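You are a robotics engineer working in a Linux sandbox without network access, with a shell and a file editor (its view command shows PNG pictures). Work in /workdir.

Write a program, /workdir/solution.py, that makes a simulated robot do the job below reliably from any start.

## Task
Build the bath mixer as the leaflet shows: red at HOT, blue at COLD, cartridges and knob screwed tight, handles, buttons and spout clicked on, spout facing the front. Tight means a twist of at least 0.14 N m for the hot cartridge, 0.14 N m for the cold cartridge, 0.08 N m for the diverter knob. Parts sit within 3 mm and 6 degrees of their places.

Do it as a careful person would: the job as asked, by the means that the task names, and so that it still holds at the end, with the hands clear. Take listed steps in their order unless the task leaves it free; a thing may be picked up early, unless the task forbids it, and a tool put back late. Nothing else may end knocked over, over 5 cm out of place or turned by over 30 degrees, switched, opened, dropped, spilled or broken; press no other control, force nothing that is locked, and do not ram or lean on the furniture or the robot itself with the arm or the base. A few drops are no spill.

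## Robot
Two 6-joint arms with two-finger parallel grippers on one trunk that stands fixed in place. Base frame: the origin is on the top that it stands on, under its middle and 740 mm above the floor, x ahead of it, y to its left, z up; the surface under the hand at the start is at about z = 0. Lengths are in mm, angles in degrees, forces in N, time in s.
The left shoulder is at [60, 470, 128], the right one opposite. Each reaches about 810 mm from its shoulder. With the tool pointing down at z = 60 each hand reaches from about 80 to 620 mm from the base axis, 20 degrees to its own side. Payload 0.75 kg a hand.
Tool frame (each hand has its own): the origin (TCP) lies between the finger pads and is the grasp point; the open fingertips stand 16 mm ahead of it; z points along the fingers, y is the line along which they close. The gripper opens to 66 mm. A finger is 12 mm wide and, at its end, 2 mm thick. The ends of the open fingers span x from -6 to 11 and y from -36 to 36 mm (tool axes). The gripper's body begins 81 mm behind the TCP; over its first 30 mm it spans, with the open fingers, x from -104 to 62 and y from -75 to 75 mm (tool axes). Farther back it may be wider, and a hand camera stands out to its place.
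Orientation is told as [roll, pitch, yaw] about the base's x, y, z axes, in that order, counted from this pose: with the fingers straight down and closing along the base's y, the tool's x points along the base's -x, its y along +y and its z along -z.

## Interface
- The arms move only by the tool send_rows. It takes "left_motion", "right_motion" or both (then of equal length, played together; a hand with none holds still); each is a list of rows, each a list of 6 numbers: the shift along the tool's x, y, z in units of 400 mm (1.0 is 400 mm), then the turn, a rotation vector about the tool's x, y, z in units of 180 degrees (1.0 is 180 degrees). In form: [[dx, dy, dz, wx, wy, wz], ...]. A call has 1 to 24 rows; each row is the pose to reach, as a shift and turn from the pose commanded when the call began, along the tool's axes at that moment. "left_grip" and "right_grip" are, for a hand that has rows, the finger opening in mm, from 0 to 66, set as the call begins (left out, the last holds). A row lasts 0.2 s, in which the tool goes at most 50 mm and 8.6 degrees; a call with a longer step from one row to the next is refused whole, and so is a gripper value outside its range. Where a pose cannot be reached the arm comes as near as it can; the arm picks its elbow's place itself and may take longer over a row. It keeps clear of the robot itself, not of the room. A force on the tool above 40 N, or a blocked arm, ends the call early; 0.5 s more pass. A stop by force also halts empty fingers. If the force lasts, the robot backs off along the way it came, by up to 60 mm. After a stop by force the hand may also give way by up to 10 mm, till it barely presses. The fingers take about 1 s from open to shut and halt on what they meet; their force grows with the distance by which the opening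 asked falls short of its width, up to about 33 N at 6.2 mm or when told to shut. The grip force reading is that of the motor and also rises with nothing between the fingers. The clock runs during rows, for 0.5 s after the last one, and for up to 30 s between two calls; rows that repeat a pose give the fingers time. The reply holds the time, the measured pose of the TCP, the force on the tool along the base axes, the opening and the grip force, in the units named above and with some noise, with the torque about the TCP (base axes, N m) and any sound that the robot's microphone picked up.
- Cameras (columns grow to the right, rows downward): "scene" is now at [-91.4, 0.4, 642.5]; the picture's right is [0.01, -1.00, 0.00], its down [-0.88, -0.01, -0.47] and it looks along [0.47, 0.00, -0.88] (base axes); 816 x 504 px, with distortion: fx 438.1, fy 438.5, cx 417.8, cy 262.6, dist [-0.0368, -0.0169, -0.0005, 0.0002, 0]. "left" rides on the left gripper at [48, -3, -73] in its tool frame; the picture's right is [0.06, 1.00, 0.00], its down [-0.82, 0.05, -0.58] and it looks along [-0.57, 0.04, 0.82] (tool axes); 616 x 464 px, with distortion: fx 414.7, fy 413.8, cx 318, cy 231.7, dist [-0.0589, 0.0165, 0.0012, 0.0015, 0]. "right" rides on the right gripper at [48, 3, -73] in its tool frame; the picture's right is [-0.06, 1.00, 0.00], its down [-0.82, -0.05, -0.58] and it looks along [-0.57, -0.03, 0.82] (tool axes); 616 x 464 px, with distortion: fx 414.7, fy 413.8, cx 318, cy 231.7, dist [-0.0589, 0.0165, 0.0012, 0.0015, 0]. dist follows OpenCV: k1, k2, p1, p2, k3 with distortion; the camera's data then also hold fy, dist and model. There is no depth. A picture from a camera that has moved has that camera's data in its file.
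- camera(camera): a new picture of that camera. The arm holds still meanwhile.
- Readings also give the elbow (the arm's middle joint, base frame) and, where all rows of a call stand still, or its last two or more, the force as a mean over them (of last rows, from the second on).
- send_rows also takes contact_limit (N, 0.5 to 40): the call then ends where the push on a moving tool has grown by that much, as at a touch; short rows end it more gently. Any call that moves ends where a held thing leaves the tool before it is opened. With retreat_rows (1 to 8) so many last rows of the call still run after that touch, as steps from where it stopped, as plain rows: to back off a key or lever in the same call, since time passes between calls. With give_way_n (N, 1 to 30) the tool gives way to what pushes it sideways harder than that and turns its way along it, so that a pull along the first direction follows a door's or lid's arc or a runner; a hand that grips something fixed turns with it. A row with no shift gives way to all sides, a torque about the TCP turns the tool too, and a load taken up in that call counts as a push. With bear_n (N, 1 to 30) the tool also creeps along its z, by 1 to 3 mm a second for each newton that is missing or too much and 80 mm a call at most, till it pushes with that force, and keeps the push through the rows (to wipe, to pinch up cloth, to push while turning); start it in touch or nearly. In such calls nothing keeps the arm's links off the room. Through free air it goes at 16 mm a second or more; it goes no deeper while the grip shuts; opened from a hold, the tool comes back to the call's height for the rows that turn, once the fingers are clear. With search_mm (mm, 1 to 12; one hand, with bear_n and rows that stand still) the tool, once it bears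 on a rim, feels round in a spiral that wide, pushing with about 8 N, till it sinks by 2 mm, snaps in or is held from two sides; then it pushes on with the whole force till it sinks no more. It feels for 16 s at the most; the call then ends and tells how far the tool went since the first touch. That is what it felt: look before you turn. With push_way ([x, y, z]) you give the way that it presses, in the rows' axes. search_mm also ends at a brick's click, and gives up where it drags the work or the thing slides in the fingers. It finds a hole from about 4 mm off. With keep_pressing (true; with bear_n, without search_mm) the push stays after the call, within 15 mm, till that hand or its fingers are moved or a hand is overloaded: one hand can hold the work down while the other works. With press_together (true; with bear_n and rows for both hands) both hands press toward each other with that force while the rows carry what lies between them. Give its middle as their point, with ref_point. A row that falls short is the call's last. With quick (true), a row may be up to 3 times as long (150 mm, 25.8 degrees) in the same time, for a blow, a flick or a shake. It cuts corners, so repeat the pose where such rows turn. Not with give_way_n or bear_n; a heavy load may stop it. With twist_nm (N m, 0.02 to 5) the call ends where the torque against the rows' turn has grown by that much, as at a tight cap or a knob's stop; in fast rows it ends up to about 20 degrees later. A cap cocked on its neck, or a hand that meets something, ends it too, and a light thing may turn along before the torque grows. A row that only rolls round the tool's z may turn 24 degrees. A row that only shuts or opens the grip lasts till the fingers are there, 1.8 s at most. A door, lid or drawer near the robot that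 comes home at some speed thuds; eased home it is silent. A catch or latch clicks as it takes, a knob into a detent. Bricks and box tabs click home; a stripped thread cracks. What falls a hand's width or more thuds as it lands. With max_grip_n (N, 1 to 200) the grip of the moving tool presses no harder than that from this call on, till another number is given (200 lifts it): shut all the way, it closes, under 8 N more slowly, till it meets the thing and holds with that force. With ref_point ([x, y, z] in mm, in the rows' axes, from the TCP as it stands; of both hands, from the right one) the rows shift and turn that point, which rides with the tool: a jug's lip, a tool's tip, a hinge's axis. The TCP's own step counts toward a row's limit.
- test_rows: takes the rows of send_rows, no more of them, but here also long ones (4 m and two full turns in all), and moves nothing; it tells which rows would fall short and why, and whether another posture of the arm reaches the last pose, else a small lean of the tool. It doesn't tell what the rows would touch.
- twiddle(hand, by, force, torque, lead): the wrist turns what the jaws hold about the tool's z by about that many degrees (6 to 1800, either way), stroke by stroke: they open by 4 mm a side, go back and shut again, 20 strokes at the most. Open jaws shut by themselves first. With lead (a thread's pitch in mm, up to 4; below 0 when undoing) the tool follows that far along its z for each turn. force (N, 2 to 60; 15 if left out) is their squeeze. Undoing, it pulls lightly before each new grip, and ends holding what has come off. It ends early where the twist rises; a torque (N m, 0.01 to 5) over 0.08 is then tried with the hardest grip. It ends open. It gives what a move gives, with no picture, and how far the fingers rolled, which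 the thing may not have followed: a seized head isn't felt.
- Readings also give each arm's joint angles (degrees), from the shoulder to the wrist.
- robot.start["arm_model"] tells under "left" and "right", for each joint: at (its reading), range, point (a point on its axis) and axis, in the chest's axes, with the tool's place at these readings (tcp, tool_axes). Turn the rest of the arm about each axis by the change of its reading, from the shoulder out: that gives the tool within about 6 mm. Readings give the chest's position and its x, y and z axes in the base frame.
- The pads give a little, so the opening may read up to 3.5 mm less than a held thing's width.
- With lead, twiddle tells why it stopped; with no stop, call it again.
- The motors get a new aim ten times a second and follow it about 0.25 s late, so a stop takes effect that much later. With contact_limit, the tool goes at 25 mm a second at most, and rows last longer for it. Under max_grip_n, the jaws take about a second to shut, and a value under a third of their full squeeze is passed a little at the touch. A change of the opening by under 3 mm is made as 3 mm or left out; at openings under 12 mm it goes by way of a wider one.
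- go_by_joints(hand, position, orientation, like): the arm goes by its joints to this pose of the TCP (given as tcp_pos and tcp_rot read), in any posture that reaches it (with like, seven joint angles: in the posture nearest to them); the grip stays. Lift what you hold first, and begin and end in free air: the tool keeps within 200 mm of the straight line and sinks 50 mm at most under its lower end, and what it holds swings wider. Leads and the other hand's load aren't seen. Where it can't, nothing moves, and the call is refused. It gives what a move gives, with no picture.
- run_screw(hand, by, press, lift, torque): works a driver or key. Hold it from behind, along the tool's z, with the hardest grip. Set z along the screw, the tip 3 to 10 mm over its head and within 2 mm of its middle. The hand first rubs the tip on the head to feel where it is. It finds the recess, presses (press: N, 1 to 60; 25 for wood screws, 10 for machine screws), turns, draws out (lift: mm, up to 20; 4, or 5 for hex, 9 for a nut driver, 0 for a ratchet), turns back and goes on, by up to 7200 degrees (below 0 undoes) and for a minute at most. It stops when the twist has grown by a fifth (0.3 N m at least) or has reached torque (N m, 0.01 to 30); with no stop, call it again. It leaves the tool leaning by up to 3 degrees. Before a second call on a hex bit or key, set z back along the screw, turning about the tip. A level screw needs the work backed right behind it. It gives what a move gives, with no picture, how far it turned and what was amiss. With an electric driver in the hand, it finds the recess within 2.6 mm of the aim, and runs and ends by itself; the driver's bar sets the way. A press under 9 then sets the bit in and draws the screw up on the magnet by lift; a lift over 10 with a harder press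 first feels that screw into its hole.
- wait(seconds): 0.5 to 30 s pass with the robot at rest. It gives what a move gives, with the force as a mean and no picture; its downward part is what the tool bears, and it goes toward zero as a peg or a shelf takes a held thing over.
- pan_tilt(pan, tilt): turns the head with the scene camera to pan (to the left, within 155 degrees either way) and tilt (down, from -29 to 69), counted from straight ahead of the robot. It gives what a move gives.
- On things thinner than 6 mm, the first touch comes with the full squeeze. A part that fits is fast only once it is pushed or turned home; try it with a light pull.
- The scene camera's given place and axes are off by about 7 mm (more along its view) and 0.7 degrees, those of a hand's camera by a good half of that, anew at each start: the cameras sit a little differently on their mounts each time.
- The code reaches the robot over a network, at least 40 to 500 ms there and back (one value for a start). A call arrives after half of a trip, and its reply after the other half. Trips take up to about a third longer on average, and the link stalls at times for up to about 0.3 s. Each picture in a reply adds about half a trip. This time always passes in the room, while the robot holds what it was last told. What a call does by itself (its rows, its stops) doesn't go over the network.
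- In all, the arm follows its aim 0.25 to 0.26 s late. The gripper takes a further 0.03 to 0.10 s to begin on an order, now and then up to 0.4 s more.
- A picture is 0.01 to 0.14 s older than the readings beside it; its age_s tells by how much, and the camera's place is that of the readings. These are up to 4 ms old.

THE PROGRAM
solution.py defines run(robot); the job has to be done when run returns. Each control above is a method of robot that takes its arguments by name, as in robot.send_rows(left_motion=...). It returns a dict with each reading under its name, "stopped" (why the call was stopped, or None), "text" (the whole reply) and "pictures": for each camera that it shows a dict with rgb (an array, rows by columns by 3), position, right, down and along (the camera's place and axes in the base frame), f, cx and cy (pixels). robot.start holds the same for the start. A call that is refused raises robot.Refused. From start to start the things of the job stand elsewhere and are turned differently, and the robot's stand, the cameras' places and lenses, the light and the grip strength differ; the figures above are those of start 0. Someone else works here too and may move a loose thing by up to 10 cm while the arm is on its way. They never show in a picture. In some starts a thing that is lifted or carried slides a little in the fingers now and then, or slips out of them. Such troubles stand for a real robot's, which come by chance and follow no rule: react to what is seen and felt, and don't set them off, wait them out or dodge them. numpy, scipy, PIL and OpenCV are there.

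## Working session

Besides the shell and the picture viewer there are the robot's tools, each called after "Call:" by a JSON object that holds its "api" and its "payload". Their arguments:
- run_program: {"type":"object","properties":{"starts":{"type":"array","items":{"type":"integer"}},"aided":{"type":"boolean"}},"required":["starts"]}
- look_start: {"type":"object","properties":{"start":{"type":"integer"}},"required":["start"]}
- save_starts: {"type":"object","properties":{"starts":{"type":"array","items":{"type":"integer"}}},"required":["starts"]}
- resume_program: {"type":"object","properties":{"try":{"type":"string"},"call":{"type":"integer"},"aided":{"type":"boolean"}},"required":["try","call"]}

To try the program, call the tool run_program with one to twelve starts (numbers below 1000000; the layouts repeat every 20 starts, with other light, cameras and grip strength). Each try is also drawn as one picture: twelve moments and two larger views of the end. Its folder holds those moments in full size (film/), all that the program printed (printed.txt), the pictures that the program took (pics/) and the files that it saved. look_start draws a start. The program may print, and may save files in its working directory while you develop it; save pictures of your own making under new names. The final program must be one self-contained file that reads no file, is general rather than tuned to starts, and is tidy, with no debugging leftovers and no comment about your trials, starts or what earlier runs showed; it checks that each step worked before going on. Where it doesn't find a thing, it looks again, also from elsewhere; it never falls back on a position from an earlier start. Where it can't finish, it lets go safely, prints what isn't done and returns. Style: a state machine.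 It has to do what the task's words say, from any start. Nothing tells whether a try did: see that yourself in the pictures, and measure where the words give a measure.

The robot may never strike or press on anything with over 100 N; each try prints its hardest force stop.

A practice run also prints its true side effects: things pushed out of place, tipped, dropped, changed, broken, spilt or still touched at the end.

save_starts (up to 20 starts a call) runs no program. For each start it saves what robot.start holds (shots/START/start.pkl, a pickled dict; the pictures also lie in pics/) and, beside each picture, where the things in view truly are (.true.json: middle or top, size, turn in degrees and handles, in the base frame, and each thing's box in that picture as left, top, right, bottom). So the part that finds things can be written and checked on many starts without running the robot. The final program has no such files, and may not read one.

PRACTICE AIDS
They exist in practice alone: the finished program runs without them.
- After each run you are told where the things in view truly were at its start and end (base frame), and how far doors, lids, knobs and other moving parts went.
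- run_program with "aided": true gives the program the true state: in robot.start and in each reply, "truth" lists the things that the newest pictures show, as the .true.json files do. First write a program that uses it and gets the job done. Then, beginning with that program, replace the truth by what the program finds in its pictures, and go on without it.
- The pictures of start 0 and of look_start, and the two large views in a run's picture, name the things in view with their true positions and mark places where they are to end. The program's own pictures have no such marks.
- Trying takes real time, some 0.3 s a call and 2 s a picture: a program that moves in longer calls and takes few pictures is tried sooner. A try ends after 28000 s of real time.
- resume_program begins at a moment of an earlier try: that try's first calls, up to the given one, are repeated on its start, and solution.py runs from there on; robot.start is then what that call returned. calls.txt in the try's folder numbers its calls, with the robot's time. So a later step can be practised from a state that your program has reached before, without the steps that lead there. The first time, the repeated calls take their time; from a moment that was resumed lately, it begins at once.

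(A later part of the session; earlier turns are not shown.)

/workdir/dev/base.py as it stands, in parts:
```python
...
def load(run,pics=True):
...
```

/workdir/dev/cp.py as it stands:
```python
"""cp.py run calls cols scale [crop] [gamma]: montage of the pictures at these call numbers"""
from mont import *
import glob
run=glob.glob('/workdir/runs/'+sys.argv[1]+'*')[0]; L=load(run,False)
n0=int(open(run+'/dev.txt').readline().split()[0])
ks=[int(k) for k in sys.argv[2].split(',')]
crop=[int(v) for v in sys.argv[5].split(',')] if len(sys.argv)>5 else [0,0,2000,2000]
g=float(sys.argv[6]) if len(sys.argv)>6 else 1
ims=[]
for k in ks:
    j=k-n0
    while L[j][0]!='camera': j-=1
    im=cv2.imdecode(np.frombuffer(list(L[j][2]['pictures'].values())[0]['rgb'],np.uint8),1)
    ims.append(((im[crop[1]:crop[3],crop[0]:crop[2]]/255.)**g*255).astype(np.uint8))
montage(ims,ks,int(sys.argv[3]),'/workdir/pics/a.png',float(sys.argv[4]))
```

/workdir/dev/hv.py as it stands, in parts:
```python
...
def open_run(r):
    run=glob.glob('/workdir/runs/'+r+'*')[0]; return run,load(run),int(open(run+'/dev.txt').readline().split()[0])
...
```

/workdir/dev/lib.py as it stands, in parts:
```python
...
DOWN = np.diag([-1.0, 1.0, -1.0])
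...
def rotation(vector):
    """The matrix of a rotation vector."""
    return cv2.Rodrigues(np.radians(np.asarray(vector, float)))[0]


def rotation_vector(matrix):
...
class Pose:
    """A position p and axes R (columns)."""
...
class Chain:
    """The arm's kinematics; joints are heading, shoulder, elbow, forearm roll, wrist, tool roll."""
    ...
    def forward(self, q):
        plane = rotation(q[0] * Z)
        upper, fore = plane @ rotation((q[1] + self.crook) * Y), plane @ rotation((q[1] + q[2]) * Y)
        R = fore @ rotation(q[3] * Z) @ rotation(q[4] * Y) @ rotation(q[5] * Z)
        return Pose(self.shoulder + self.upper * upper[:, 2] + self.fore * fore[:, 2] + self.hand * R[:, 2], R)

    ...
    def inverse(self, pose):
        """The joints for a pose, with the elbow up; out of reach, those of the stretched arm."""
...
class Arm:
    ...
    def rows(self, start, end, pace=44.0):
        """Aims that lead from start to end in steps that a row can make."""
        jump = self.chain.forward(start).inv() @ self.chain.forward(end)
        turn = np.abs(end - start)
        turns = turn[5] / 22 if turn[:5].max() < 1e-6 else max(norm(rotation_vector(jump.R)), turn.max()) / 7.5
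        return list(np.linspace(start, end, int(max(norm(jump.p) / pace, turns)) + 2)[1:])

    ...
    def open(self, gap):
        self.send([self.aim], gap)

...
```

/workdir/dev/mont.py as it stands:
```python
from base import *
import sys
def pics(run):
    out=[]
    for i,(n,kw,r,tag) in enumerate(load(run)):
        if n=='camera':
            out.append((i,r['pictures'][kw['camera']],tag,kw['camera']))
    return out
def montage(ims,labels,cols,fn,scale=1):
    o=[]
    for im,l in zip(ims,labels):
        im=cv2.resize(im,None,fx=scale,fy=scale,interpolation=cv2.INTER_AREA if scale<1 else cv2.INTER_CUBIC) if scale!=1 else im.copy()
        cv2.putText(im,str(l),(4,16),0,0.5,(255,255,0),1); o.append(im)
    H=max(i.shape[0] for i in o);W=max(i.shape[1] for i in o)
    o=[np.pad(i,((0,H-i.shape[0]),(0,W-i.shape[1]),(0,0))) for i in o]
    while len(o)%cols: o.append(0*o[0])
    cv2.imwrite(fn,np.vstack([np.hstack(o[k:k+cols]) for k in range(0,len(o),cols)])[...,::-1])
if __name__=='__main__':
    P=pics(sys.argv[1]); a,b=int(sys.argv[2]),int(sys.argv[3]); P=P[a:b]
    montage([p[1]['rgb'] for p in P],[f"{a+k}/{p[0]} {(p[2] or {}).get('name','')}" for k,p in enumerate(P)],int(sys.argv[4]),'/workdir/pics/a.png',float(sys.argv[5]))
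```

Call:
{"api": "run_program", "payload": {"starts": [47,56,45,40,42,43,44,46]}}

```text
start 47: the program ran to its end; ended at 1422 s after 769 calls; force stops 0; side effects: none; picture: runs/028_start47/film.png
truly, at the start (base frame, mm): valve seat middle [552.0, 124.0, 6.0], turned -89.0 degrees; valve shroud middle [309.0, 417.0, 14.0], turned 33.0 degrees; valve seat middle [527.0, 36.0, 6.0], turned -171.0 degrees; valve shroud middle [200.0, -248.0, 14.0], turned -23.0 degrees; spout collar middle [229.0, -28.0, 6.0], turned -65.0 degrees; hot cartridge middle [409.0, 269.0, 35.0], turned -92.0 degrees; hot cross handle middle [304.0, 229.0, 14.0], turned -81.0 degrees; hot index button middle [405.0, 164.0, 20.0], turned -92.0 degrees; cold cartridge middle [407.0, 214.0, 35.0], turned -92.0 degrees; cold cross handle middle [141.0, 64.0, 14.0], turned 108.0 degrees; cold index button middle [403.0, 119.0, 20.0], turned -92.0 degrees; bath spout middle [458.0, -449.0, 13.0], turned 48.0 degrees; diverter knob middle [331.0, -316.0, 15.0], turned -154.0 degrees; bath mixer body middle [370.0, -100.0, 42.0], turned -90.0 degrees; cartridge block middle [406.0, 194.0, 9.0], turned -92.0 degrees; spout block middle [458.0, -376.0, 36.0], turned -122.0 degrees
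truly, at the end (base frame, mm): valve shroud middle [357.0, -11.0, 92.0], turned -8.0 degrees; valve shroud middle [357.0, -189.0, 92.0], turned -39.0 degrees; spout collar middle [358.0, -100.0, 84.0], turned -86.0 degrees; hot cross handle middle [358.0, -10.0, 122.0], turned 91.0 degrees; hot index button middle [358.0, -10.0, 137.0], turned -111.0 degrees; cold cross handle middle [357.0, -190.0, 122.0], turned 90.0 degrees; cold index button middle [357.0, -190.0, 137.0], turned -151.0 degrees; bath spout middle [316.0, -100.0, 123.0], turned -90.0 degrees; diverter knob middle [413.0, -100.0, 85.0], turned -118.0 degrees
hot valve seat: the part is not under the hand
hot valve seat: the part is not where it was
hot valve seat: mounted
cold valve seat: mounted
hot cartridge: mounted
cold cartridge: mounted
hot shroud: mounted
cold shroud: mounted
diverter knob: mounted
hot handle: the place is out of reach in this grip
hot handle: mounted
cold handle: mounted
hot button: mounted
cold button: mounted
collar: mounted
spout: mounted
The mixer is built.

start 56: the program ran to its end; ended at 638 s after 312 calls; force stops 0; side effects: none; picture: runs/028_start56/film.png
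truly, at the start (base frame, mm): valve seat middle [260.0, 210.0, 6.0], turned -69.0 degrees; valve shroud middle [391.0, 429.0, 14.0], turned 127.0 degrees; valve seat middle [493.0, 5.0, 6.0], turned 166.0 degrees; valve shroud middle [195.0, -27.0, 14.0], turned 178.0 degrees; spout collar middle [126.0, -222.0, 6.0], turned 45.0 degrees; hot cartridge middle [349.0, 322.0, 35.0], turned -53.0 degrees; hot cross handle middle [158.0, 269.0, 14.0], turned -124.0 degrees; hot index button middle [412.0, 238.0, 20.0], turned -53.0 degrees; cold cartridge middle [382.0, 278.0, 35.0], turned -53.0 degrees; cold cross handle middle [200.0, 65.0, 14.0], turned -59.0 degrees; cold index button middle [440.0, 202.0, 20.0], turned -53.0 degrees; bath spout middle [455.0, -330.0, 62.0], turned -79.0 degrees; diverter knob middle [285.0, -412.0, 15.0], turned 48.0 degrees; bath mixer body middle [370.0, -100.0, 42.0], turned -90.0 degrees; cartridge block middle [394.0, 262.0, 9.0], turned -53.0 degrees; spout block middle [456.0, -329.0, 36.0], turned -79.0 degrees
truly, at the end (base frame, mm): valve seat middle [358.0, -9.0, 59.0], turned -89.0 degrees; valve shroud middle [391.0, 429.0, 14.0], turned 127.0 degrees; valve seat middle [359.0, -189.0, 59.0], turned 171.0 degrees; valve shroud middle [195.0, -27.0, 14.0], turned 178.0 degrees; spout collar middle [126.0, -222.0, 6.0], turned 45.0 degrees; hot cartridge middle [491.0, -24.0, 12.0], turned 103.0 degrees; hot cross handle middle [158.0, 269.0, 14.0], turned -124.0 degrees; hot index button middle [411.0, 238.0, 20.0], turned -52.0 degrees; cold cartridge middle [257.0, 17.0, 29.0], turned -91.0 degrees; cold cross handle middle [200.0, 65.0, 14.0], turned -59.0 degrees; cold index button middle [439.0, 202.0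, 20.0], turned -52.0 degrees; bath spout middle [455.0, -330.0, 62.0], turned -79.0 degrees; diverter knob middle [285.0, -412.0, 15.0], turned 48.0 degrees
hot valve seat: mounted
cold valve seat: mounted
hot cartridge: the part is not on the body
hot cartridge: no hand can take the part
hot cartridge: the part is not where it was
hot cartridge: the part is not where it was
hot cartridge: no hand can take the part
hot cartridge: the part is not where it was
hot cartridge: the part is not where it was
hot cartridge: no hand can take the part
hot cartridge: the part is not where it was
hot cartridge: no hand can take the part
hot cartridge: the part is not where it was
Not done: hot cartridge, cold cartridge, hot shroud, cold shroud, diverter knob, hot handle, cold handle, hot button, cold button, collar, spout

start 45: the program ran to its end; ended at 2135 s after 811 calls; force stops 0; side effects: none; picture: runs/028_start45/film.png
truly, at the start (base frame, mm): valve seat middle [216.0, 538.0, 6.0], turned -104.0 degrees; valve shroud middle [462.0, 153.0, 14.0], turned -114.0 degrees; valve seat middle [170.0, 149.0, 6.0], turned -88.0 degrees; valve shroud middle [107.0, 94.0, 14.0], turned -59.0 degrees; spout collar middle [313.0, -304.0, 6.0], turned 62.0 degrees; hot cartridge middle [371.0, 486.0, 35.0], turned -91.0 degrees; hot cross handle middle [288.0, 329.0, 14.0], turned -83.0 degrees; hot index button middle [368.0, 381.0, 20.0], turned -91.0 degrees; cold cartridge middle [369.0, 431.0, 35.0], turned -91.0 degrees; cold cross handle middle [76.0, 228.0, 14.0], turned -110.0 degrees; cold index button middle [367.0, 336.0, 20.0], turned -91.0 degrees; bath spout middle [448.0, -222.0, 13.0], turned 94.0 degrees; diverter knob middle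 [164.0, -221.0, 15.0], turned 95.0 degrees; spout block middle [403.0, -172.0, 36.0], turned -69.0 degrees; cartridge block middle [369.0, 411.0, 9.0], turned -91.0 degrees; bath mixer body middle [320.0, 50.0, 42.0], turned -90.0 degrees
truly, at the end (base frame, mm): valve shroud middle [308.0, 140.0, 92.0], turned -115.0 degrees; valve shroud middle [308.0, -41.0, 92.0], turned -83.0 degrees; spout collar middle [368.0, 86.0, 28.0], turned 144.0 degrees; hot cross handle middle [308.0, 140.0, 122.0], turned -91.0 degrees; hot index button middle [308.0, 140.0, 137.0], turned -131.0 degrees; cold cross handle middle [308.0, -40.0, 122.0], turned -178.0 degrees; cold index button middle [308.0, -40.0, 137.0], turned -171.0 degrees; bath spout middle [295.0, 38.0, 52.0], turned -35.0 degrees; diverter knob middle [363.0, 50.0, 85.0], turned 15.0 degrees; cartridge block middle [367.0, 411.0, 9.0], turned -91.0 degrees
hot valve seat: mounted
cold valve seat: mounted
hot cartridge: mounted
cold cartridge: mounted
hot shroud: mounted
cold shroud: mounted
diverter knob: the part is not under the hand
diverter knob: the part is not where it was
diverter knob: mounted
hot handle: mounted
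cold handle: mounted
hot button: mounted
cold button: mounted
collar: mounted
spout: the part is not on the body
spout: the part is not in sight
spout: the part is not in sight
spout: the part is not in sight
Not done: spout

start 40: the program ran to its end; ended at 1334 s after 677 calls; force stops 0; side effects: none; picture: runs/028_start40/film.png
truly, at the start (base frame, mm): valve seat middle [215.0, 263.0, 6.0], turned 162.0 degrees; valve shroud middle [194.0, 44.0, 14.0], turned 112.0 degrees; valve seat middle [307.0, 92.0, 6.0], turned -126.0 degrees; valve shroud middle [171.0, -77.0, 14.0], turned 25.0 degrees; spout collar middle [205.0, -167.0, 6.0], turned 15.0 degrees; hot cartridge middle [308.0, 306.0, 35.0], turned -97.0 degrees; hot cross handle middle [128.0, 258.0, 14.0], turned -54.0 degrees; hot index button middle [295.0, 202.0, 20.0], turned -97.0 degrees; cold cartridge middle [301.0, 252.0, 35.0], turned -97.0 degrees; cold cross handle middle [175.0, 145.0, 14.0], turned -108.0 degrees; cold index button middle [289.0, 158.0, 20.0], turned -97.0 degrees; bath spout middle [325.0, -335.0, 62.0], turned -108.0 degrees; diverter knob middle [219.0, -390.0, 15.0], turned -146.0 degrees; cartridge block middle [298.0, 232.0, 9.0], turned -97.0 degrees; bath mixer body middle [320.0, -100.0, 42.0], turned -90.0 degrees; spout block middle [327.0, -336.0, 36.0], turned -108.0 degrees
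truly, at the end (base frame, mm): valve shroud middle [309.0, -11.0, 92.0], turned 95.0 degrees; valve shroud middle [307.0, -190.0, 92.0], turned 9.0 degrees; spout collar middle [308.0, -100.0, 84.0], turned -105.0 degrees; hot cross handle middle [308.0, -10.0, 122.0], turned 91.0 degrees; hot index button middle [308.0, -10.0, 137.0], turned -116.0 degrees; cold cross handle middle [308.0, -190.0, 122.0], turned -179.0 degrees; cold index button middle [308.0, -190.0, 137.0], turned -123.0 degrees; bath spout middle [266.0, -100.0, 123.0], turned -90.0 degrees; diverter knob middle [363.0, -100.0, 85.0], turned -57.0 degrees; spout block middle [326.0, -337.0, 36.0], turned -109.0 degrees
hot valve seat: mounted
cold valve seat: mounted
hot cartridge: mounted
cold cartridge: mounted
hot shroud: mounted
cold shroud: mounted
diverter knob: mounted
hot handle: mounted
cold handle: mounted
hot button: mounted
cold button: mounted
collar: the part is 3 mm aside, 1 mm high, 0 degrees askew
collar: mounted
spout: mounted
The mixer is built.

start 42: the program ran to its end; ended at 1120 s after 720 calls; force stops 0; side effects: none; picture: runs/028_start42/film.png
truly, at the start (base frame, mm): valve seat middle [124.0, 332.0, 6.0], turned -25.0 degrees; valve shroud middle [289.0, 281.0, 14.0], turned -143.0 degrees; valve seat middle [374.0, 395.0, 6.0], turned 118.0 degrees; valve shroud middle [520.0, 197.0, 14.0], turned -69.0 degrees; spout collar middle [228.0, -285.0, 6.0], turned 66.0 degrees; hot cartridge middle [406.0, 298.0, 35.0], turned -80.0 degrees; hot cross handle middle [270.0, 364.0, 14.0], turned 23.0 degrees; hot index button middle [424.0, 195.0, 20.0], turned -80.0 degrees; cold cartridge middle [416.0, 244.0, 35.0], turned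 -80.0 degrees; cold cross handle middle [145.0, 209.0, 14.0], turned 94.0 degrees; cold index button middle [432.0, 151.0, 20.0], turned -80.0 degrees; bath spout middle [352.0, -316.0, 62.0], turned -118.0 degrees; diverter knob middle [145.0, -319.0, 15.0], turned -131.0 degrees; bath mixer body middle [370.0, -50.0, 42.0], turned -90.0 degrees; cartridge block middle [419.0, 224.0, 9.0], turned -80.0 degrees; spout block middle [354.0, -317.0, 36.0], turned -118.0 degrees
truly, at the end (base frame, mm): valve shroud middle [359.0, 40.0, 92.0], turned -149.0 degrees; valve shroud middle [358.0, -141.0, 92.0], turned -130.0 degrees; spout collar middle [359.0, -49.0, 84.0], turned -20.0 degrees; hot cross handle middle [358.0, 40.0, 122.0], turned 0.0 degrees; hot index button middle [358.0, 40.0, 137.0], turned -98.0 degrees; cold cross handle middle [358.0, -140.0, 122.0], turned 1.0 degrees; cold index button middle [358.0, -140.0, 137.0], turned -141.0 degrees; bath spout middle [316.0, -50.0, 123.0], turned -90.0 degrees; diverter knob middle [413.0, -50.0, 85.0], turned -125.0 degrees; spout block middle [353.0, -317.0, 36.0], turned -118.0 degrees
hot valve seat: mounted
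cold valve seat: mounted
hot cartridge: mounted
cold cartridge: mounted
hot shroud: mounted
cold shroud: mounted
diverter knob: mounted
hot handle: mounted
cold handle: mounted
hot button: mounted
cold button: mounted
collar: the part slipped out of the hand
collar: mounted
spout: mounted
The mixer is built.

start 43: the program ran to its end; ended at 1058 s after 682 calls; force stops 0; side effects: none; picture: runs/028_start43/film.png
truly, at the start (base frame, mm): valve seat middle [279.0, 541.0, 6.0], turned -140.0 degrees; valve shroud middle [563.0, 231.0, 14.0], turned -9.0 degrees; valve seat middle [139.0, -9.0, 6.0], turned 147.0 degrees; valve shroud middle [234.0, 350.0, 14.0], turned 127.0 degrees; spout collar middle [185.0, -162.0, 6.0], turned 178.0 degrees; hot cartridge middle [397.0, 417.0, 35.0], turned -91.0 degrees; hot cross handle middle [303.0, 245.0, 14.0], turned -79.0 degrees; hot index button middle [395.0, 312.0, 20.0], turned -91.0 degrees; cold cartridge middle [396.0, 362.0, 35.0], turned -91.0 degrees; cold cross handle middle [104.0, 180.0, 14.0], turned -84.0 degrees; cold index button middle [394.0, 267.0, 20.0], turned -91.0 degrees; bath spout middle [331.0, -281.0, 62.0], turned -79.0 degrees; diverter knob middle [85.0, -318.0, 15.0], turned 81.0 degrees; spout block middle [333.0, -280.0, 36.0], turned -79.0 degrees; cartridge block middle [395.0, 342.0, 9.0], turned -91.0 degrees; mixer leaflet middle [545.0, -91.0, 133.0], turned -84.0 degrees
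truly, at the end (base frame, mm): valve shroud middle [308.0, -89.0, 92.0], turned -129.0 degrees; valve shroud middle [308.0, 90.0, 92.0], turned 108.0 degrees; spout collar middle [308.0, 0.0, 84.0], turned 157.0 degrees; hot cross handle middle [308.0, 90.0, 122.0], turned -91.0 degrees; hot index button middle [308.0, 90.0, 137.0], turned -110.0 degrees; cold cross handle middle [308.0, -90.0, 122.0], turned -179.0 degrees; cold index button middle [308.0, -90.0, 137.0], turned -130.0 degrees; bath spout middle [266.0, 0.0, 123.0], turned -90.0 degrees; diverter knob middle [363.0, 0.0, 85.0], turned 100.0 degrees
hot valve seat: mounted
cold valve seat: mounted
hot cartridge: mounted
cold cartridge: mounted
hot shroud: mounted
cold shroud: mounted
diverter knob: mounted
hot handle: mounted
cold handle: mounted
hot button: mounted
cold button: mounted
collar: mounted
spout: mounted
The mixer is built.

start 44: the program ran to its end; ended at 1056 s after 552 calls; force stops 0; side effects: none; picture: runs/028_start44/film.png
truly, at the start (base frame, mm): valve seat middle [447.0, 425.0, 6.0], turned -85.0 degrees; valve shroud middle [212.0, 1.0, 14.0], turned 176.0 degrees; valve seat middle [537.0, 38.0, 6.0], turned 73.0 degrees; valve shroud middle [513.0, 139.0, 14.0], turned -95.0 degrees; spout collar middle [251.0, -297.0, 6.0], turned 80.0 degrees; hot cartridge middle [428.0, 342.0, 35.0], turned -91.0 degrees; hot cross handle middle [149.0, 175.0, 14.0], turned -76.0 degrees; hot index button middle [425.0, 237.0, 20.0], turned -91.0 degrees; cold cartridge middle [427.0, 287.0, 35.0], turned -91.0 degrees; cold cross handle middle [341.0, 193.0, 14.0], turned -77.0 degrees; cold index button middle [424.0, 192.0, 20.0], turned -91.0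 degrees; bath spout middle [431.0, -335.0, 62.0], turned -77.0 degrees; diverter knob middle [346.0, -450.0, 15.0], turned 1.0 degrees; bath mixer body middle [370.0, -50.0, 42.0], turned -90.0 degrees; cartridge block middle [426.0, 267.0, 9.0], turned -91.0 degrees; mixer leaflet middle [685.0, -85.0, 133.0], turned -84.0 degrees
truly, at the end (base frame, mm): valve shroud middle [358.0, -139.0, 92.0], turned 155.0 degrees; valve shroud middle [359.0, 40.0, 92.0], turned -95.0 degrees; spout collar middle [251.0, -297.0, 6.0], turned 80.0 degrees; hot cartridge middle [358.0, 40.0, 95.0], turned -115.0 degrees; hot cross handle middle [149.0, 175.0, 14.0], turned -76.0 degrees; hot index button middle [423.0, 238.0, 20.0], turned -90.0 degrees; cold cartridge middle [358.0, -140.0, 95.0], turned -133.0 degrees; cold cross handle middle [341.0, 193.0, 14.0], turned -77.0 degrees; cold index button middle [423.0, 193.0, 20.0], turned -90.0 degrees; bath spout middle [431.0, -335.0, 62.0], turned -77.0 degrees; diverter knob middle [413.0, -50.0, 85.0], turned 72.0 degrees
hot valve seat: mounted
cold valve seat: the part stopped 3 mm short
cold valve seat: the part stopped 11 mm short
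cold valve seat: the part stopped 11 mm short
cold valve seat: the part stopped 5 mm short
cold valve seat: mounted
hot cartridge: mounted
cold cartridge: mounted
hot shroud: mounted
cold shroud: mounted
diverter knob: the part is not on the body
diverter knob: the part is not where it was
diverter knob: no hand can take the part
diverter knob: the part is not where it was
diverter knob: no hand can take the part
diverter knob: the part is not where it was
diverter knob: no hand can take the part
diverter knob: no hand can take the part
diverter knob: the part is not where it was
diverter knob: the part is not where it was
diverter knob: no hand can take the part
Not done: diverter knob, hot handle, cold handle, hot button, cold button, collar, spout

start 46: the program ran to its end; ended at 1244 s after 690 calls; force stops 0; side effects: none; picture: runs/028_start46/film.png
truly, at the start (base frame, mm): valve seat middle [306.0, 327.0, 6.0], turned -149.0 degrees; valve shroud middle [180.0, -134.0, 14.0], turned 84.0 degrees; valve seat middle [148.0, 172.0, 6.0], turned -118.0 degrees; valve shroud middle [523.0, 301.0, 14.0], turned 156.0 degrees; spout collar middle [179.0, -214.0, 6.0], turned 40.0 degrees; hot cartridge middle [351.0, 253.0, 35.0], turned -95.0 degrees; hot cross handle middle [190.0, 275.0, 14.0], turned -93.0 degrees; hot index button middle [341.0, 148.0, 20.0], turned -95.0 degrees; cold cartridge middle [345.0, 198.0, 35.0], turned -95.0 degrees; cold cross handle middle [237.0, 138.0, 14.0], turned 43.0 degrees; cold index button middle [337.0, 104.0, 20.0], turned -95.0 degrees; bath spout middle [390.0, -349.0, 62.0], turned -97.0 degrees; diverter knob middle [121.0, -313.0, 15.0], turned -113.0 degrees; spout block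 middle [392.0, -349.0, 36.0], turned -97.0 degrees; cartridge block middle [344.0, 178.0, 9.0], turned -95.0 degrees; bath mixer body middle [320.0, -100.0, 42.0], turned -90.0 degrees
truly, at the end (base frame, mm): valve shroud middle [307.0, -190.0, 92.0], turned 64.0 degrees; valve shroud middle [307.0, -10.0, 92.0], turned 108.0 degrees; spout collar middle [179.0, -214.0, 6.0], turned 40.0 degrees; hot cross handle middle [308.0, -10.0, 122.0], turned -1.0 degrees; hot index button middle [314.0, -9.0, 144.0], turned -113.0 degrees; cold cross handle middle [308.0, -190.0, 122.0], turned 1.0 degrees; cold index button middle [336.0, 104.0, 20.0], turned -95.0 degrees; bath spout middle [390.0, -349.0, 62.0], turned -97.0 degrees; diverter knob middle [363.0, -100.0, 85.0], turned -116.0 degrees; spout block middle [392.0, -349.0, 36.0], turned -97.0 degrees
hot valve seat: mounted
cold valve seat: mounted
hot cartridge: mounted
cold cartridge: mounted
hot shroud: mounted
cold shroud: mounted
diverter knob: mounted
hot handle: mounted
cold handle: mounted
hot button: the part is not on the body
hot button: the part is not where it was
hot button: the part is not where it was
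hot button: the part is not where it was
hot button: the part is not where it was
hot button: the part is not where it was
hot button: the part is not where it was
hot button: the part is not where it was
hot button: the part is not where it was
hot button: the part is not where it was
hot button: the part is not where it was
Not done: hot button, cold button, collar, spout
```

```bash
cd /workdir/dev; cat > lg.sh <<'E'
#!/bin/bash
# lg.sh run pattern before after
grep -m${5:-1} -B$3 -A$4 "$2" /workdir/runs/$1*/dev.txt | cut -c1-${W:-140}
E
chmod +x lg.sh; ./lg.sh 028_start56 "not on the body" 34 1; echo; ./lg.sh 028_start45 "not on the body" 32 1
```

```text
101 body [-0.0 0.5 -0.1] 0.06 0.78 163
106 lined up [0.9 0.2 1.1]
107 lowered [0.2 0.6 0.3] 1.82 8.1
108 held [-0.4 -0.0 0.4] [-0.1 -1.2 0.0] 0.58 0.47 0.58 0.00 18.5
108 body [0.1 -0.1 -0.0] -0.05 0.81 152
108 inserted [0.1 0.5 -0.1] 
108 -- CHECK cold valve seat t 197.4
112 body [0.2 -0.0 -0.7] 0.06 0.81 194
112 check [0.0 0.0 0.0] -0.06 0.00 0.00 0.00 False
112 PRINT cold valve seat: mounted
112 -- CHOOSE hot cartridge t 200.9
112 plan left hot cartridge 5.1 [344.1 324.4 6.1] [353.3 -8.5 72.0] [-27.0 4.0 121.0 -0.0 55.0 0.0] [-58.0 49.0 34.0 -0.0 98.0 -29.0] lean 0
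112 -- APPROACH hot cartridge t 200.9
119 seen [0.5 -2.1 0.0] 4.2 0.79 0.79 0.24
119 plan left hot cartridge 5.2 [344.5 322.3 6.1] [353.3 -8.5 72.0] [-27.0 4.0 121.0 -0.0 55.0 -4.0] [-58.0 49.0 34.0 -0.0 98.0 -29.0] lean 
119 -- GRASP hot cartridge t 219.6
121 seen [-0.7 -0.4 0.7] -0.31 0.78 0.78 0.28
124 at grasp [0.1 -0.3 0.3]
126 grip 22.9 33.2
128 held [-0.1 -1.4 0.6] [-0.7 0.5 0.0] 0.79 0.19 0.79 0.30 22.9
128 -- CARRY hot cartridge t 229.3
131 -- INSERT hot cartridge t 237.2
132 held [0.3 -0.1 -0.8] [-0.0 -0.3 0.1] 0.75 0.77 0.75 0.33 22.9
132 body [-0.4 -2.7 -0.2] 0.09 0.78 137
133 lined up [1.4 2.0 -1.7]
134 lowered [0.3 0.1 -1.2] 0.34 3.0
135 held [0.6 0.2 -0.2] [-0.3 0.2 -0.1] 0.85 0.62 0.85 0.32 23.0
135 body [-0.1 0.4 -0.9] 0.01 0.84 132
135 inserted [0.0 -0.1 -0.2] 
135 -- SCREW hot cartridge t 240.1
139 stroke 168.1 0.05 [2.9 2.0 1.6] 23.3 None
146 -- CHECK hot cartridge t 257.4
150 body [5.2 -1.1 -0.3] -0.11 0.71 161
150 check None None None None None False
150 PRINT hot cartridge: the part is not on the body
150 -- SEARCH hot cartridge t 261.7

656 plan right spout 26.0 [441.3 -165.1 -1.5] [306.5 44.4 68.5] [40.0 45.0 54.0 -2.0 96.0 -7.0] [69.0 47.0 38.0 -13.0 92.0 -110.0] lean 14.0
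656 -- GRASP spout t 1103.5
658 seen [2.3 3.6 -0.1] -0.29 0.56 0.41 0.00
662 at grasp [-0.1 -0.3 -0.2]
664 grip 21.2 32.9
666 held [-0.5 -0.2 1.4] [-0.0 -0.2 -0.0] 0.29 0.25 0.13 0.00 21.2
666 -- CARRY spout t 1116.2
669 -- INSERT spout t 1125.6
670 held [1.4 1.5 2.7] [0.1 -0.1 -0.2] 0.38 0.32 0.16 0.00 21.2
670 body [-0.1 -1.9 1.2] 0.14 0.59 386
671 lined up [2.7 2.2 -1.0]
672 lowered [1.2 1.4 14.0] 5.5 7.5
673 lowered [-1.6 1.1 13.7] 10.7 10.6
674 held [-0.1 -0.1 1.0] [0.3 -0.9 0.3] 0.44 0.18 0.16 0.00 21.2
674 body [0.3 2.0 1.1] 0.03 0.62 334
674 inserted [-0.8 -1.0 13.0] 
675 reply t 1136.7 [5.0 13.6 5.8] 21.2 the right tool went since the first touch: [-0.5, 2.6, -13.4] | stopped in row 3 (right hand): it san
677 held [-0.7 -0.1 -1.5] [0.1 -0.5 0.1] 0.31 0.22 0.15 0.00 21.2
677 body [-0.4 -0.0 1.0] -0.02 0.60 271
677 inserted [-1.0 1.5 -0.4] 
677 -- PRESS spout t 1138.0
678 press [-2.5 2.7 1.2] [5.6 17.0 10.9] 21.2 
679 press [-2.1 3.2 1.3] [3.7 13.0 14.0] 21.2 
680 press [-2.2 3.6 0.9] [3.0 10.2 16.9] 21.2 
681 press [-2.4 4.1 0.6] [1.4 10.0 18.5] 21.2 
682 press [-2.6 4.4 0.5] [0.9 7.9 21.9] 21.2 
683 press [-3.8 5.4 -1.0] [0.4 6.7 25.9] 21.2 
684 press [-3.9 6.5 -1.3] [0.6 8.9 30.5] 21.2 
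685 press [-3.4 7.1 -1.4] [0.3 8.4 35.9] 21.2 
685 -- CHECK spout t 1148.5
689 body [0.4 -0.4 0.8] -0.08 0.64 600
689 check None None None None None False
689 PRINT spout: the part is not on the body
689 -- SEARCH spout t 1153.5
```

```bash
cd /workdir/dev; cat > rw.py <<'E'
"""rw.py run k0 k1: one line per call"""
from hv import *
run,L,n0=open_run(sys.argv[1])
for k in range(int(sys.argv[2]),int(sys.argv[3])+1):
    n,kw,r,tag=L[k-n0]
    if n!='send_rows': print(k,n,kw); continue
    s='left' if 'left_motion' in kw else 'right'
    o={a:b for a,b in kw.items() if 'motion' not in a}
    print(k,len(kw[s+'_motion']),np.array(r[s+'_tcp_pos']),np.array(r[s+'_tcp_rot']),'F',np.array(r[s+'_wrist_force']),'M',r[s+'_moment'][2],'g',r[s+'_finger_gap'],r[s+'_gripper_force'],*['%s=%s'%(a[-6:],b) for a,b in o.items()],(r['stopped'] or '')[:60],*[l for l in r['text'].split('\n') if l.startswith('heard')])
E
python3 rw.py 028_start56 133 150; python3 cp.py 028_start56 132,135,150 3 .8
```

```text
133 2 [358.2  -3.  118.7] [ -0.3   1.2 -29. ] F [ 16.8 -26.4   3. ] M 0.02 g 22.9 33.2 
134 3 [357.2  -5.  113.2] [ -0.5   0.9 -29.1] F [ 17.3 -25.3   3. ] M 0.01 g 23.0 33.1 
135 camera {'camera': 'left'}
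136 1 [357.2  -5.1 113.2] [ -0.6   0.9 -29.1] F [ -9.6  15.3 -10.2] M 0.01 g 22.9 33.0 
137 1 [357.6  -5.1 114.3] [ -0.8   0.9 -29.3] F [  7.5 -11.8   1.6] M 0.02 g 23.1 17.8 grip_n=15 t_grip=0.0 
138 3 [357.6  -5.1 114.3] [ -0.8   0.9 -29.3] F [  7.1 -11.7   1.2] M 0.03 g 23.1 17.9 
139 8 [359.5  -4.8 116.4] [  0.6  -0.8 162.7] F [-8.5 12.4 -6.4] M 0.05 g 23.3 15.3 ist_nm=0.12 
140 1 [359.5  -4.7 116.8] [  0.6  -0.8 162.6] F [-1.6  1.4 -1.9] M 0.0 g 37.3 0.1 t_grip=37.0 
141 14 [357.8  -8.4 121.9] [  0.9   1.1 101.6] F [-0.1 -2.1  3.2] M -0.06 g 37.2 0.1 
142 1 [360.5  -6.5 120.8] [  0.2   0.2 102.5] F [-9.6 14.9 -3. ] M 0.02 g 37.3 0.1 
143 1 [355.4  -5.5 111.5] [  0.8  -1.7 102. ] F [-6.1  9.5 -0.7] M -0.03 g 37.3 0.1 
144 1 [356.3  -7.1 105.8] [  0.7  -1.4 102. ] F [  9.9 -14.3   0.2] M 0.01 g 37.3 0.1 
145 1 [356.2  -6.4 105.1] [  0.6  -1.4 102. ] F [ 4.7 -8.5 -1.6] M 0.0 g 0.0 25.7 grip_n=15 t_grip=0.0 
146 3 [356.2  -6.4 105.1] [  0.6  -1.4 102. ] F [ 4.5 -8.2 -1.7] M 0.03 g 0.0 25.3 
147 1 [356.7  -7.6 102.8] [  0.5  -1.1 102. ] F [ 11.2 -16.1  -0.2] M 0.01 g 0.0 26.5 
148 1 [356.5  -7.4 106.6] [  0.6  -1.2 102. ] F [-12.   20.   -4.8] M 0.0 g 38.0 0.2 t_grip=38.0 
149 5 [356.3  -5.3 164. ] [ -1.2   3.4 102. ] F [ 5.2 -8.9 -2. ] M 0.01 g 38.0 0.2 
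150 camera {'camera': 'left'}
```

View /workdir/pics/a.png

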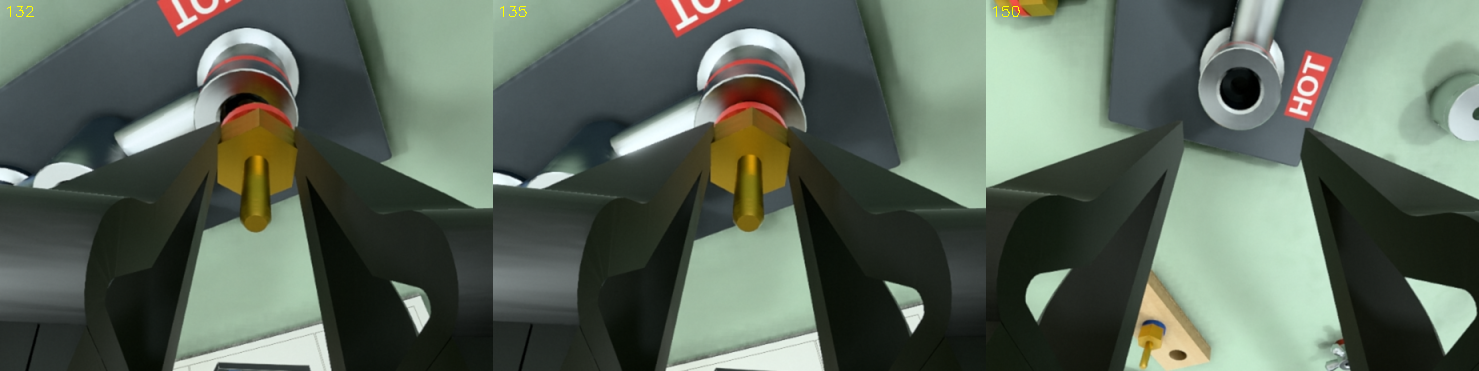

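```bash
cd /workdir/dev; cat > fr.py <<'E'
from dv import *
import glob,sys
def jac(ch,q):
    P=ch.forward(q); J=np.zeros((6,6))
    for j in range(6):
        d=np.zeros(6); d[j]=1e-3; Q=ch.forward(q+d)
        J[:3,j]=(Q.p-P.p)/1000/np.radians(1e-3); J[3:,j]=rotation_vector(Q.R@P.R.T)/1e-3
    return J
def data(run):
    L=load(run,False); st=L[0][2]; out=[]
    for s in('left','right'):
        ch=Chain(st['arm_model'][s],st['chest position'])
        def Q(r):
            a,b,c=r[s+'_tcp_rot']; return ch.inverse(Pose(r[s+'_tcp_pos'],rotation(c*Z)@rotation(b*Y)@rotation(a*X)@DOWN))
        q=Q(st); aim=q.copy(); rows=[]
        for k,(n,kw,r,t) in enumerate(L):
            if n!='send_rows' or s+'_motion' not in kw: continue
            m=np.array(kw[s+'_motion'][-1]); q0,a0=q,aim; q=Q(r)
            aim=q.copy() if r['stopped'] or 'bear_n' in kw else ch.inverse(ch.forward(aim)@Pose(m[:3]*400,rotation(m[3:]*180)))
            tau=jac(ch,q).T@np.r_[r[s+'_wrist_force'],r[s+'_moment']]
            P=ch.forward(q); out_=rotation(q[0]*Z)[:,0]
            g=[np.sin(np.radians(q[1]+ch.crook)),np.sin(np.radians(q[1]+q[2])),P.R[:,2]@out_,np.cross(P.R[:,2],Z)@jac(ch,q)[3:,3],np.cross(P.R[:,2],Z)@jac(ch,q)[3:,4]]
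            rows.append(np.r_[k,bool(r['stopped']),r[s+'_gripper_force'],len(kw[s+'_motion']),q,aim-q,tau,q-q0,aim-a0,g,P.p])
        out.append(np.array(rows))
    return out
if __name__=='__main__':
    D={}
    for run in sorted(glob.glob('/workdir/runs/028_*')):
        for s,d in zip('LR',data(run)): D[run[-2:]+s]=d
    pickle.dump(D,open('fr.pkl','wb'))
E
python3 fr.py; cat > fr2.py <<'E'
import pickle,numpy as np
np.set_printoptions(suppress=True,linewidth=200,precision=3)
D=pickle.load(open('fr.pkl','rb'))
for j,basis in ((0,[]),(1,[0,1,2]),(2,[1,2]),(3,[3]),(4,[4])):
    print('joint',j)
    for n in ('56L','45R','44L','44R','42L','43R'):
        d=D[n]; d=d[(d[:,1]==0)&(d[:,2]<3)]
        e,tau,g=d[:,10+j],d[:,16+j],d[:,34:39]
        A=np.c_[tau,np.ones(len(d)),g[:,basis]]; c=np.linalg.lstsq(A,e,rcond=None)[0]; r=e-A@c
        mv=np.abs(d[:,22+j])>2
        print(' ',n,len(d),c,'res %.3f'%r.std(),'|tau| moving %.2f +- %.2f'%(np.mean(-tau[mv]*np.sign(d[mv,22+j])),np.std(tau[mv]*np.sign(d[mv,22+j]))))
E
python3 fr2.py
```

```text
joint 0
  56L 80 [-0.146 -0.132] res 0.352 |tau| moving 0.02 +- 0.18
  45R 121 [-0.068  0.214] res 0.406 |tau| moving 0.05 +- 0.45
  44L 85 [-0.515 -1.207] res 1.863 |tau| moving -0.15 +- 0.23
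  44R 120 [-0.165 -0.033] res 0.455 |tau| moving 0.12 +- 0.20
  42L 136 [-0.008 -1.255] res 1.453 |tau| moving 0.06 +- 0.11
  43R 149 [-0.373  0.217] res 0.836 |tau| moving 0.09 +- 0.21
joint 1
  56L 80 [ 0.023  5.411 -0.835 -5.835 -0.364] res 0.789 |tau| moving -0.07 +- 1.16
  45R 121 [-0.053  0.322  0.043 -0.552 -0.327] res 0.701 |tau| moving -0.15 +- 1.16
  44L 85 [-0.044 -3.333  1.125  4.102 -9.624] res 1.686 |tau| moving -0.05 +- 1.39
  44R 120 [-0.055  5.181  1.662 -6.505  0.952] res 1.002 |tau| moving -0.16 +- 1.20
  42L 136 [-0.226 -1.039 -1.313  0.8   -2.949] res 1.129 |tau| moving 0.39 +- 1.17
  43R 149 [-0.079  5.92  -0.26  -6.189  6.216] res 1.087 |tau| moving 0.12 +- 1.07
joint 2
  56L 80 [-0.023  0.003  0.319  2.112] res 1.078 |tau| moving 2.81 +- 1.36
  45R 121 [-0.153  4.587 -5.439 -1.186] res 0.793 |tau| moving 2.70 +- 1.25
  44L 85 [ -0.194   9.183 -11.306  10.285] res 2.404 |tau| moving 2.90 +- 1.24
  44R 120 [-0.099 -0.225  0.061  0.675] res 0.922 |tau| moving 2.98 +- 1.06
  42L 136 [ -0.056   1.297  -0.935 -15.471] res 0.722 |tau| moving 2.72 +- 1.12
  43R 149 [-0.125 -3.666  3.508 -2.055] res 0.688 |tau| moving 2.57 +- 1.00
joint 3
  56L 80 [-0.718  0.281 -7.511] res 0.417 |tau| moving -0.02 +- 0.07
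  45R 121 [0.078 0.465 0.853] res 0.807 |tau| moving 0.08 +- 0.26
  44L 85 [-0.54   0.531  3.097] res 0.376 |tau| moving -0.02 +- 0.00
  44R 120 [ -1.429  -0.621 -19.343] res 0.473 |tau| moving 0.03 +- 0.14
  42L 136 [ -1.139  -0.321 -21.066] res 0.453 |tau| moving -0.04 +- 0.20
  43R 149 [ -1.048   0.011 -18.466] res 0.499 |tau| moving 0.09 +- 0.02
joint 4
  56L 80 [-0.043 -0.188  1.64 ] res 0.613 |tau| moving 0.16 +- 2.01
  45R 121 [ 0.041  0.186 -1.273] res 0.428 |tau| moving -0.57 +- 1.45
  44L 85 [0.137 0.025 2.497] res 1.127 |tau| moving 0.10 +- 1.98
  44R 120 [-0.014  0.088  0.882] res 0.503 |tau| moving -0.09 +- 1.77
  42L 136 [ -0.031  -0.322 -17.49 ] res 0.692 |tau| moving -0.55 +- 1.56
  43R 149 [ 0.008  0.204 -5.375] res 0.490 |tau| moving 0.23 +- 1.65
```

```bash
cd /workdir/dev; cat > fr3.py <<'E'
import pickle,numpy as np,sys
np.set_printoptions(suppress=True,linewidth=200,precision=2)
D=pickle.load(open('fr.pkl','rb'))
d=D[sys.argv[1]]
for r in d[(d[:,0]>=int(sys.argv[2]))&(d[:,0]<=int(sys.argv[3]))]: print(int(r[0]),int(r[1]),r[4:10].round(),'e',r[10:16],'tau',r[16:19].round(1))
E
python3 fr3.py 56L 96 149
```

```text
116 0 [-17.  -7. 111.  -0.  76.   0.] e [-0.67  0.69 -1.07  0.95  0.58 -0.86] tau [-0.2 -0.1  1.5]
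117 0 [-27.  -5. 111.   0.  75.  -0.] e [-0.29  0.98 -0.97  0.6  -0.11 -0.2 ] tau [0.1 0.6 3.1]
118 0 [-27.  -5. 111.   0.  75.  -0.] e [-0.23  0.93 -0.91  0.5  -0.11 -0.12] tau [ 0.3 -0.1 -0.8]
120 0 [-27.   0. 116.  -0.  65.  -4.] e [ 0.06  0.49  0.36  0.25 -0.29 -0.26] tau [-0.1 -1.1 -1. ]
122 0 [-27.  -0. 117.  -1.  64.  -4.] e [ 0.13 -0.6   0.01  0.54  0.17 -0.46] tau [-0.2 -0.  -3.4]
123 0 [-27.   4. 121.  -0.  56.  -5.] e [ 0.18  0.59  0.28  0.62  0.09 -0.13] tau [ 0.2 -1.  -0.9]
124 0 [-27.   5. 121.  -0.  56.  -4.] e [ 0.23  0.37  0.51  0.31 -0.28  0.09] tau [-0.  -1.4 -1.3]
125 0 [-27.   5. 121.  -0.  56.  -4.] e [ 0.12  0.26  0.31  0.43  0.04 -0.08] tau [ 0.2 -1.4 -2.2]
126 0 [-27.   5. 121.  -0.  56.  -4.] e [ 0.12  0.26  0.31  0.43  0.04 -0.08] tau [-0.2 -1.4 -2.1]
127 0 [-27.   3. 120.  -0.  59.  -4.] e [ 0.21 -0.93 -0.6   0.44  0.67 -0.18] tau [-0.2  2.3  1.7]
129 0 [-27.  -4. 112.  -0.  74.  -4.] e [-0.05 -0.46 -1.04  0.42  0.64 -0.3 ] tau [-0.1  2.3  1.6]
130 0 [-58.  49.  28.  -0. 103. -29.] e [ 0.3   0.37 -0.43 -0.16  0.16  0.2 ] tau [-0.4  3.1  4.8]
131 0 [-58.  49.  32.  -0. 100. -29.] e [ 0.41 -1.56  0.94 -0.48 -0.7   0.35] tau [ 0.4 -1.6 -4.9]
133 0 [-57.  49.  34.  -1.  98. -29.] e [ 0.19 -1.54  0.3  -0.34 -0.32  0.13] tau [ 0.1 -1.6 -5.6]
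134 0 [-58.  48.  36.  -1.  96. -29.] e [ 0.12 -1.72  0.71 -0.23 -0.63 -0.04] tau [ 0.7 -1.8 -5.7]
136 0 [-58.  48.  36.  -1.  96. -29.] e [ 0.31 -1.1   0.51 -0.24 -0.47  0.25] tau [-0.   5.7  5.8]
137 0 [-58.  48.  36.  -1.  96. -28.] e [ 0.22 -1.1   0.73 -0.06 -0.59 -0.02] tau [ 0.1 -0.8 -2.5]
138 0 [-58.  48.  36.  -1.  96. -28.] e [ 0.22 -1.1   0.73 -0.06 -0.59 -0.02] tau [-0.1 -0.5 -2.3]
139 0 [-57.  48.  35.  -1.  97. 140.] e [ 0.09 -1.25  1.42 -0.22 -0.94  0.23] tau [-0.3  3.4  4. ]
140 0 [-57.  48.  35.  -1.  97. 140.] e [ 0.09 -1.24  1.47 -0.22 -1.01  0.12] tau [-0.3  1.1  0.9]
141 0 [ -58.   48.   34.   -1.   97. -159.] e [ 0.34 -1.04  2.07  0.04 -0.87 -0.7 ] tau [-0.7 -2.1 -1.5]
142 0 [ -58.   49.   33.   -0.   98. -160.] e [-0.12 -0.18  0.63 -0.08 -0.22  0.17] tau [-0.1  1.6  3.5]
143 0 [ -58.   50.   33.   -0.   99. -160.] e [-0.08 -0.73  2.01 -0.07 -1.19  0.06] tau [-0.1  0.5  1.9]
144 0 [ -58.   50.   34.   -0.   98. -160.] e [ 0.09 -2.16  1.65 -0.04 -1.1  -0.04] tau [ 0.5 -0.4 -2.9]
145 0 [ -58.   50.   35.   -0.   97. -160.] e [ 0.1  -1.76  0.76 -0.14 -0.57 -0.05] tau [-0.3  1.  -0.9]
146 0 [ -58.   50.   35.   -0.   97. -160.] e [ 0.1  -1.76  0.76 -0.14 -0.57 -0.05] tau [-0.3  1.  -0.8]
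147 0 [ -58.   50.   35.   -0.   96. -160.] e [ 0.04 -1.73  0.83 -0.19 -0.18  0.06] tau [ 0.6 -0.4 -3.4]
148 0 [ -58.   50.   34.   -0.   97. -160.] e [ 0.03 -1.98  2.04 -0.12 -1.26  0.05] tau [0.2 2.9 5. ]
149 0 [ -58.   45.   32.   -0.   99. -160.] e [ 0.06 -1.45  0.08 -0.21 -0.21 -0.07] tau [-0.2  1.2 -1. ]
```

```bash
cd /workdir/dev; cat > fr4.py <<'E'
import pickle,numpy as np,sys
np.set_printoptions(suppress=True,linewidth=200,precision=2)
D=pickle.load(open('fr.pkl','rb'))
for n,d in D.items():
    out=[]
    for j in range(6):
        S=[]
        last=None
        for r in d:
            if r[1]: last=None; continue
            dq=r[22+j]
            if abs(dq)>.25 and np.sign(dq)==np.sign(r[28+j]):
                if last is not None and np.sign(dq)!=np.sign(last[22+j]) and np.abs(r[4:9]-last[4:9]).max()<14 and abs(r[9]-last[9])<30:
                    S.append(((r[10+j]-last[10+j])*np.sign(dq)/2,r[6]))
                last=r
        S=np.array(S).reshape(-1,2)
        f=lambda m:'%.2f'%np.median(S[m,0]) if m.sum()>2 else ' -- '
        out.append('%s/%s(%d)'%(f(S[:,1]>85),f(S[:,1]<=85),len(S)))
    print(n,*out)
E
python3 fr4.py
```

```text
40L 0.24/ -- (8) 0.55/0.74(21) 0.29/0.49(30) 0.12/0.12(16) 0.14/0.29(28) 0.08/0.02(18)
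40R 0.07/0.05(10) 0.62/0.74(32) 0.35/0.41(36) 0.13/0.06(23) 0.10/0.19(37) 0.02/0.02(36)
42L 0.02/0.08(15) 0.59/0.79(26) 0.45/0.40(34) 0.08/0.08(24) 0.13/0.13(29) 0.02/-0.02(29)
42R 0.01/0.00(11) 0.68/0.72(16) 0.38/0.41(30) 0.09/0.07(19) 0.15/0.04(24) -0.01/0.04(23)
43L 0.06/0.09(16) 0.66/0.73(23) 0.30/0.58(32) 0.07/0.17(27) 0.14/0.22(33) 0.07/0.10(26)
43R 0.07/0.13(10) 0.66/0.74(24) 0.41/0.45(33) 0.18/0.03(17) 0.13/0.20(28) 0.18/0.11(27)
44L  -- /-0.05(10) 0.58/0.80(13) 0.44/0.45(21) 0.05/0.05(17) 0.10/0.15(24) 0.11/0.05(10)
44R 0.09/0.02(11) 0.81/0.54(17)  -- /0.49(25) 0.13/0.13(15) 0.07/0.18(33) 0.13/0.07(16)
45L 0.10/ -- (12) 0.62/0.87(28) 0.38/0.22(37) 0.10/ -- (16) 0.08/0.09(36) -0.02/0.24(36)
45R 0.05/0.04(12) 0.67/0.80(16) 0.50/0.59(31) 0.06/0.10(25) 0.17/0.28(29) 0.07/0.13(18)
46L  -- /0.03(5) 0.66/0.81(20) 0.41/0.34(30) 0.07/0.13(13) 0.14/0.20(32) 0.02/0.10(19)
46R 0.02/-0.01(15) 0.60/0.70(20) 0.43/0.31(33) 0.11/0.09(23) 0.29/0.09(25) 0.06/ -- (23)
47L 0.10/0.07(16) 0.75/0.71(32) 0.36/0.33(51) 0.08/0.04(27) 0.10/0.11(41) 0.12/0.02(32)
47R 0.02/-0.02(23) 0.59/0.72(31) 0.41/0.35(43) 0.10/0.14(30) 0.14/0.15(36) 0.09/0.04(40)
56L  -- /-0.01(5) 0.59/0.91(13) 0.55/0.40(19) 0.17/0.06(14) 0.26/0.26(21) -0.06/0.05(17)
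56R  -- / -- (1) 0.74/ -- (3)  -- / -- (3)  -- / -- (2)  -- / -- (2)  -- / -- (3)
```

```bash
cd /workdir/dev; cat > fr5.py <<'E'
import pickle,numpy as np,sys
from scipy.optimize import least_squares
np.set_printoptions(suppress=True,linewidth=200,precision=2)
D=pickle.load(open('fr.pkl','rb'))
for j,G in ((0,lambda r:0),(1,lambda r:.55*r[34]+.45*r[35]+.12*r[36]),(2,lambda r:r[35]+.3*r[36]),(3,lambda r:r[37]),(4,lambda r:r[38])):
    A=[];y=[];who=[]
    for n,d in D.items():
        last=None
        for r in d:
            if r[1]: last=None; continue
            dq=r[22+j]
            if abs(dq)>.25 and np.sign(dq)==np.sign(r[28+j]):
                s=np.sign(dq); sp=min(abs(r[28+j])/r[3],3)
                f=np.array([s,s*abs(G(r)),G(r),s*sp,s*min(abs(dq),2),r[2]>3])
                if last is not None and abs(r[9]-last[2][9])<60 and r[0]-last[2][0]<5: A.append(f-last[0]); y.append(r[10+j]-last[1]); who.append(n)
                last=f,r[10+j],r
    A,y,who=np.array(A),np.array(y),np.array(who)
    c=least_squares(lambda c:np.r_[A@c-y,.01*c],np.zeros(6),loss='soft_l1',f_scale=.1).x
    r=A@c-y; rev=A[:,0]!=0
    print(j,len(y),c,'mad rev %.2f same %.2f'%(np.median(np.abs(r[rev])),np.median(np.abs(r[~rev]))),'90%% %.2f'%np.percentile(np.abs(r),90),'G',np.percentile([G(r) for r in D['47L']],[5,50,95]))
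    if j in(1,2): print('   by arm',*['%s %.2f'%(n,np.median(-r[rev&(who==n)]*np.sign(A[rev&(who==n),0])/2)) for n in D])
E
python3 fr5.py
```

```text
0 675 [ 0.08  0.    0.   -0.1   0.03 -0.16] mad rev 0.18 same 0.34 90% 0.91 G [0. 0. 0.]
1 1565 [ 0.23  0.54 -0.6   0.1  -0.06 -0.14] mad rev 0.32 same 0.23 90% 1.04 G [0.36 0.89 0.97]
   by arm 40L 0.00 40R 0.04 42L -0.07 42R -0.02 43L -0.18 43R -0.08 44L -0.09 44R 0.13 45L 0.09 45R 0.01 46L 0.00 46R 0.00 47L -0.00 47R 0.05 56L 0.03 56R -0.11
2 2038 [ 0.2   0.18 -0.66  0.1  -0.04  0.05] mad rev 0.36 same 0.25 90% 1.18 G [0.85 0.99 1.06]
   by arm 40L -0.08 40R 0.02 42L -0.06 42R 0.02 43L -0.05 43R 0.04 44L 0.01 44R 0.07 45L -0.03 45R 0.12 46L -0.01 46R 0.06 47L -0.11 47R -0.02 56L -0.08 56R -0.08
3 661 [ 0.05 -0.09 -7.37  0.18  0.04  0.13] mad rev 0.13 same 0.29 90% 0.81 G [-0.05 -0.03  0.01]
4 2212 [ 0.09 -0.02 -0.09  0.09 -0.01 -0.06] mad rev 0.28 same 0.21 90% 0.69 G [-0.31 -0.02  0.01]
```

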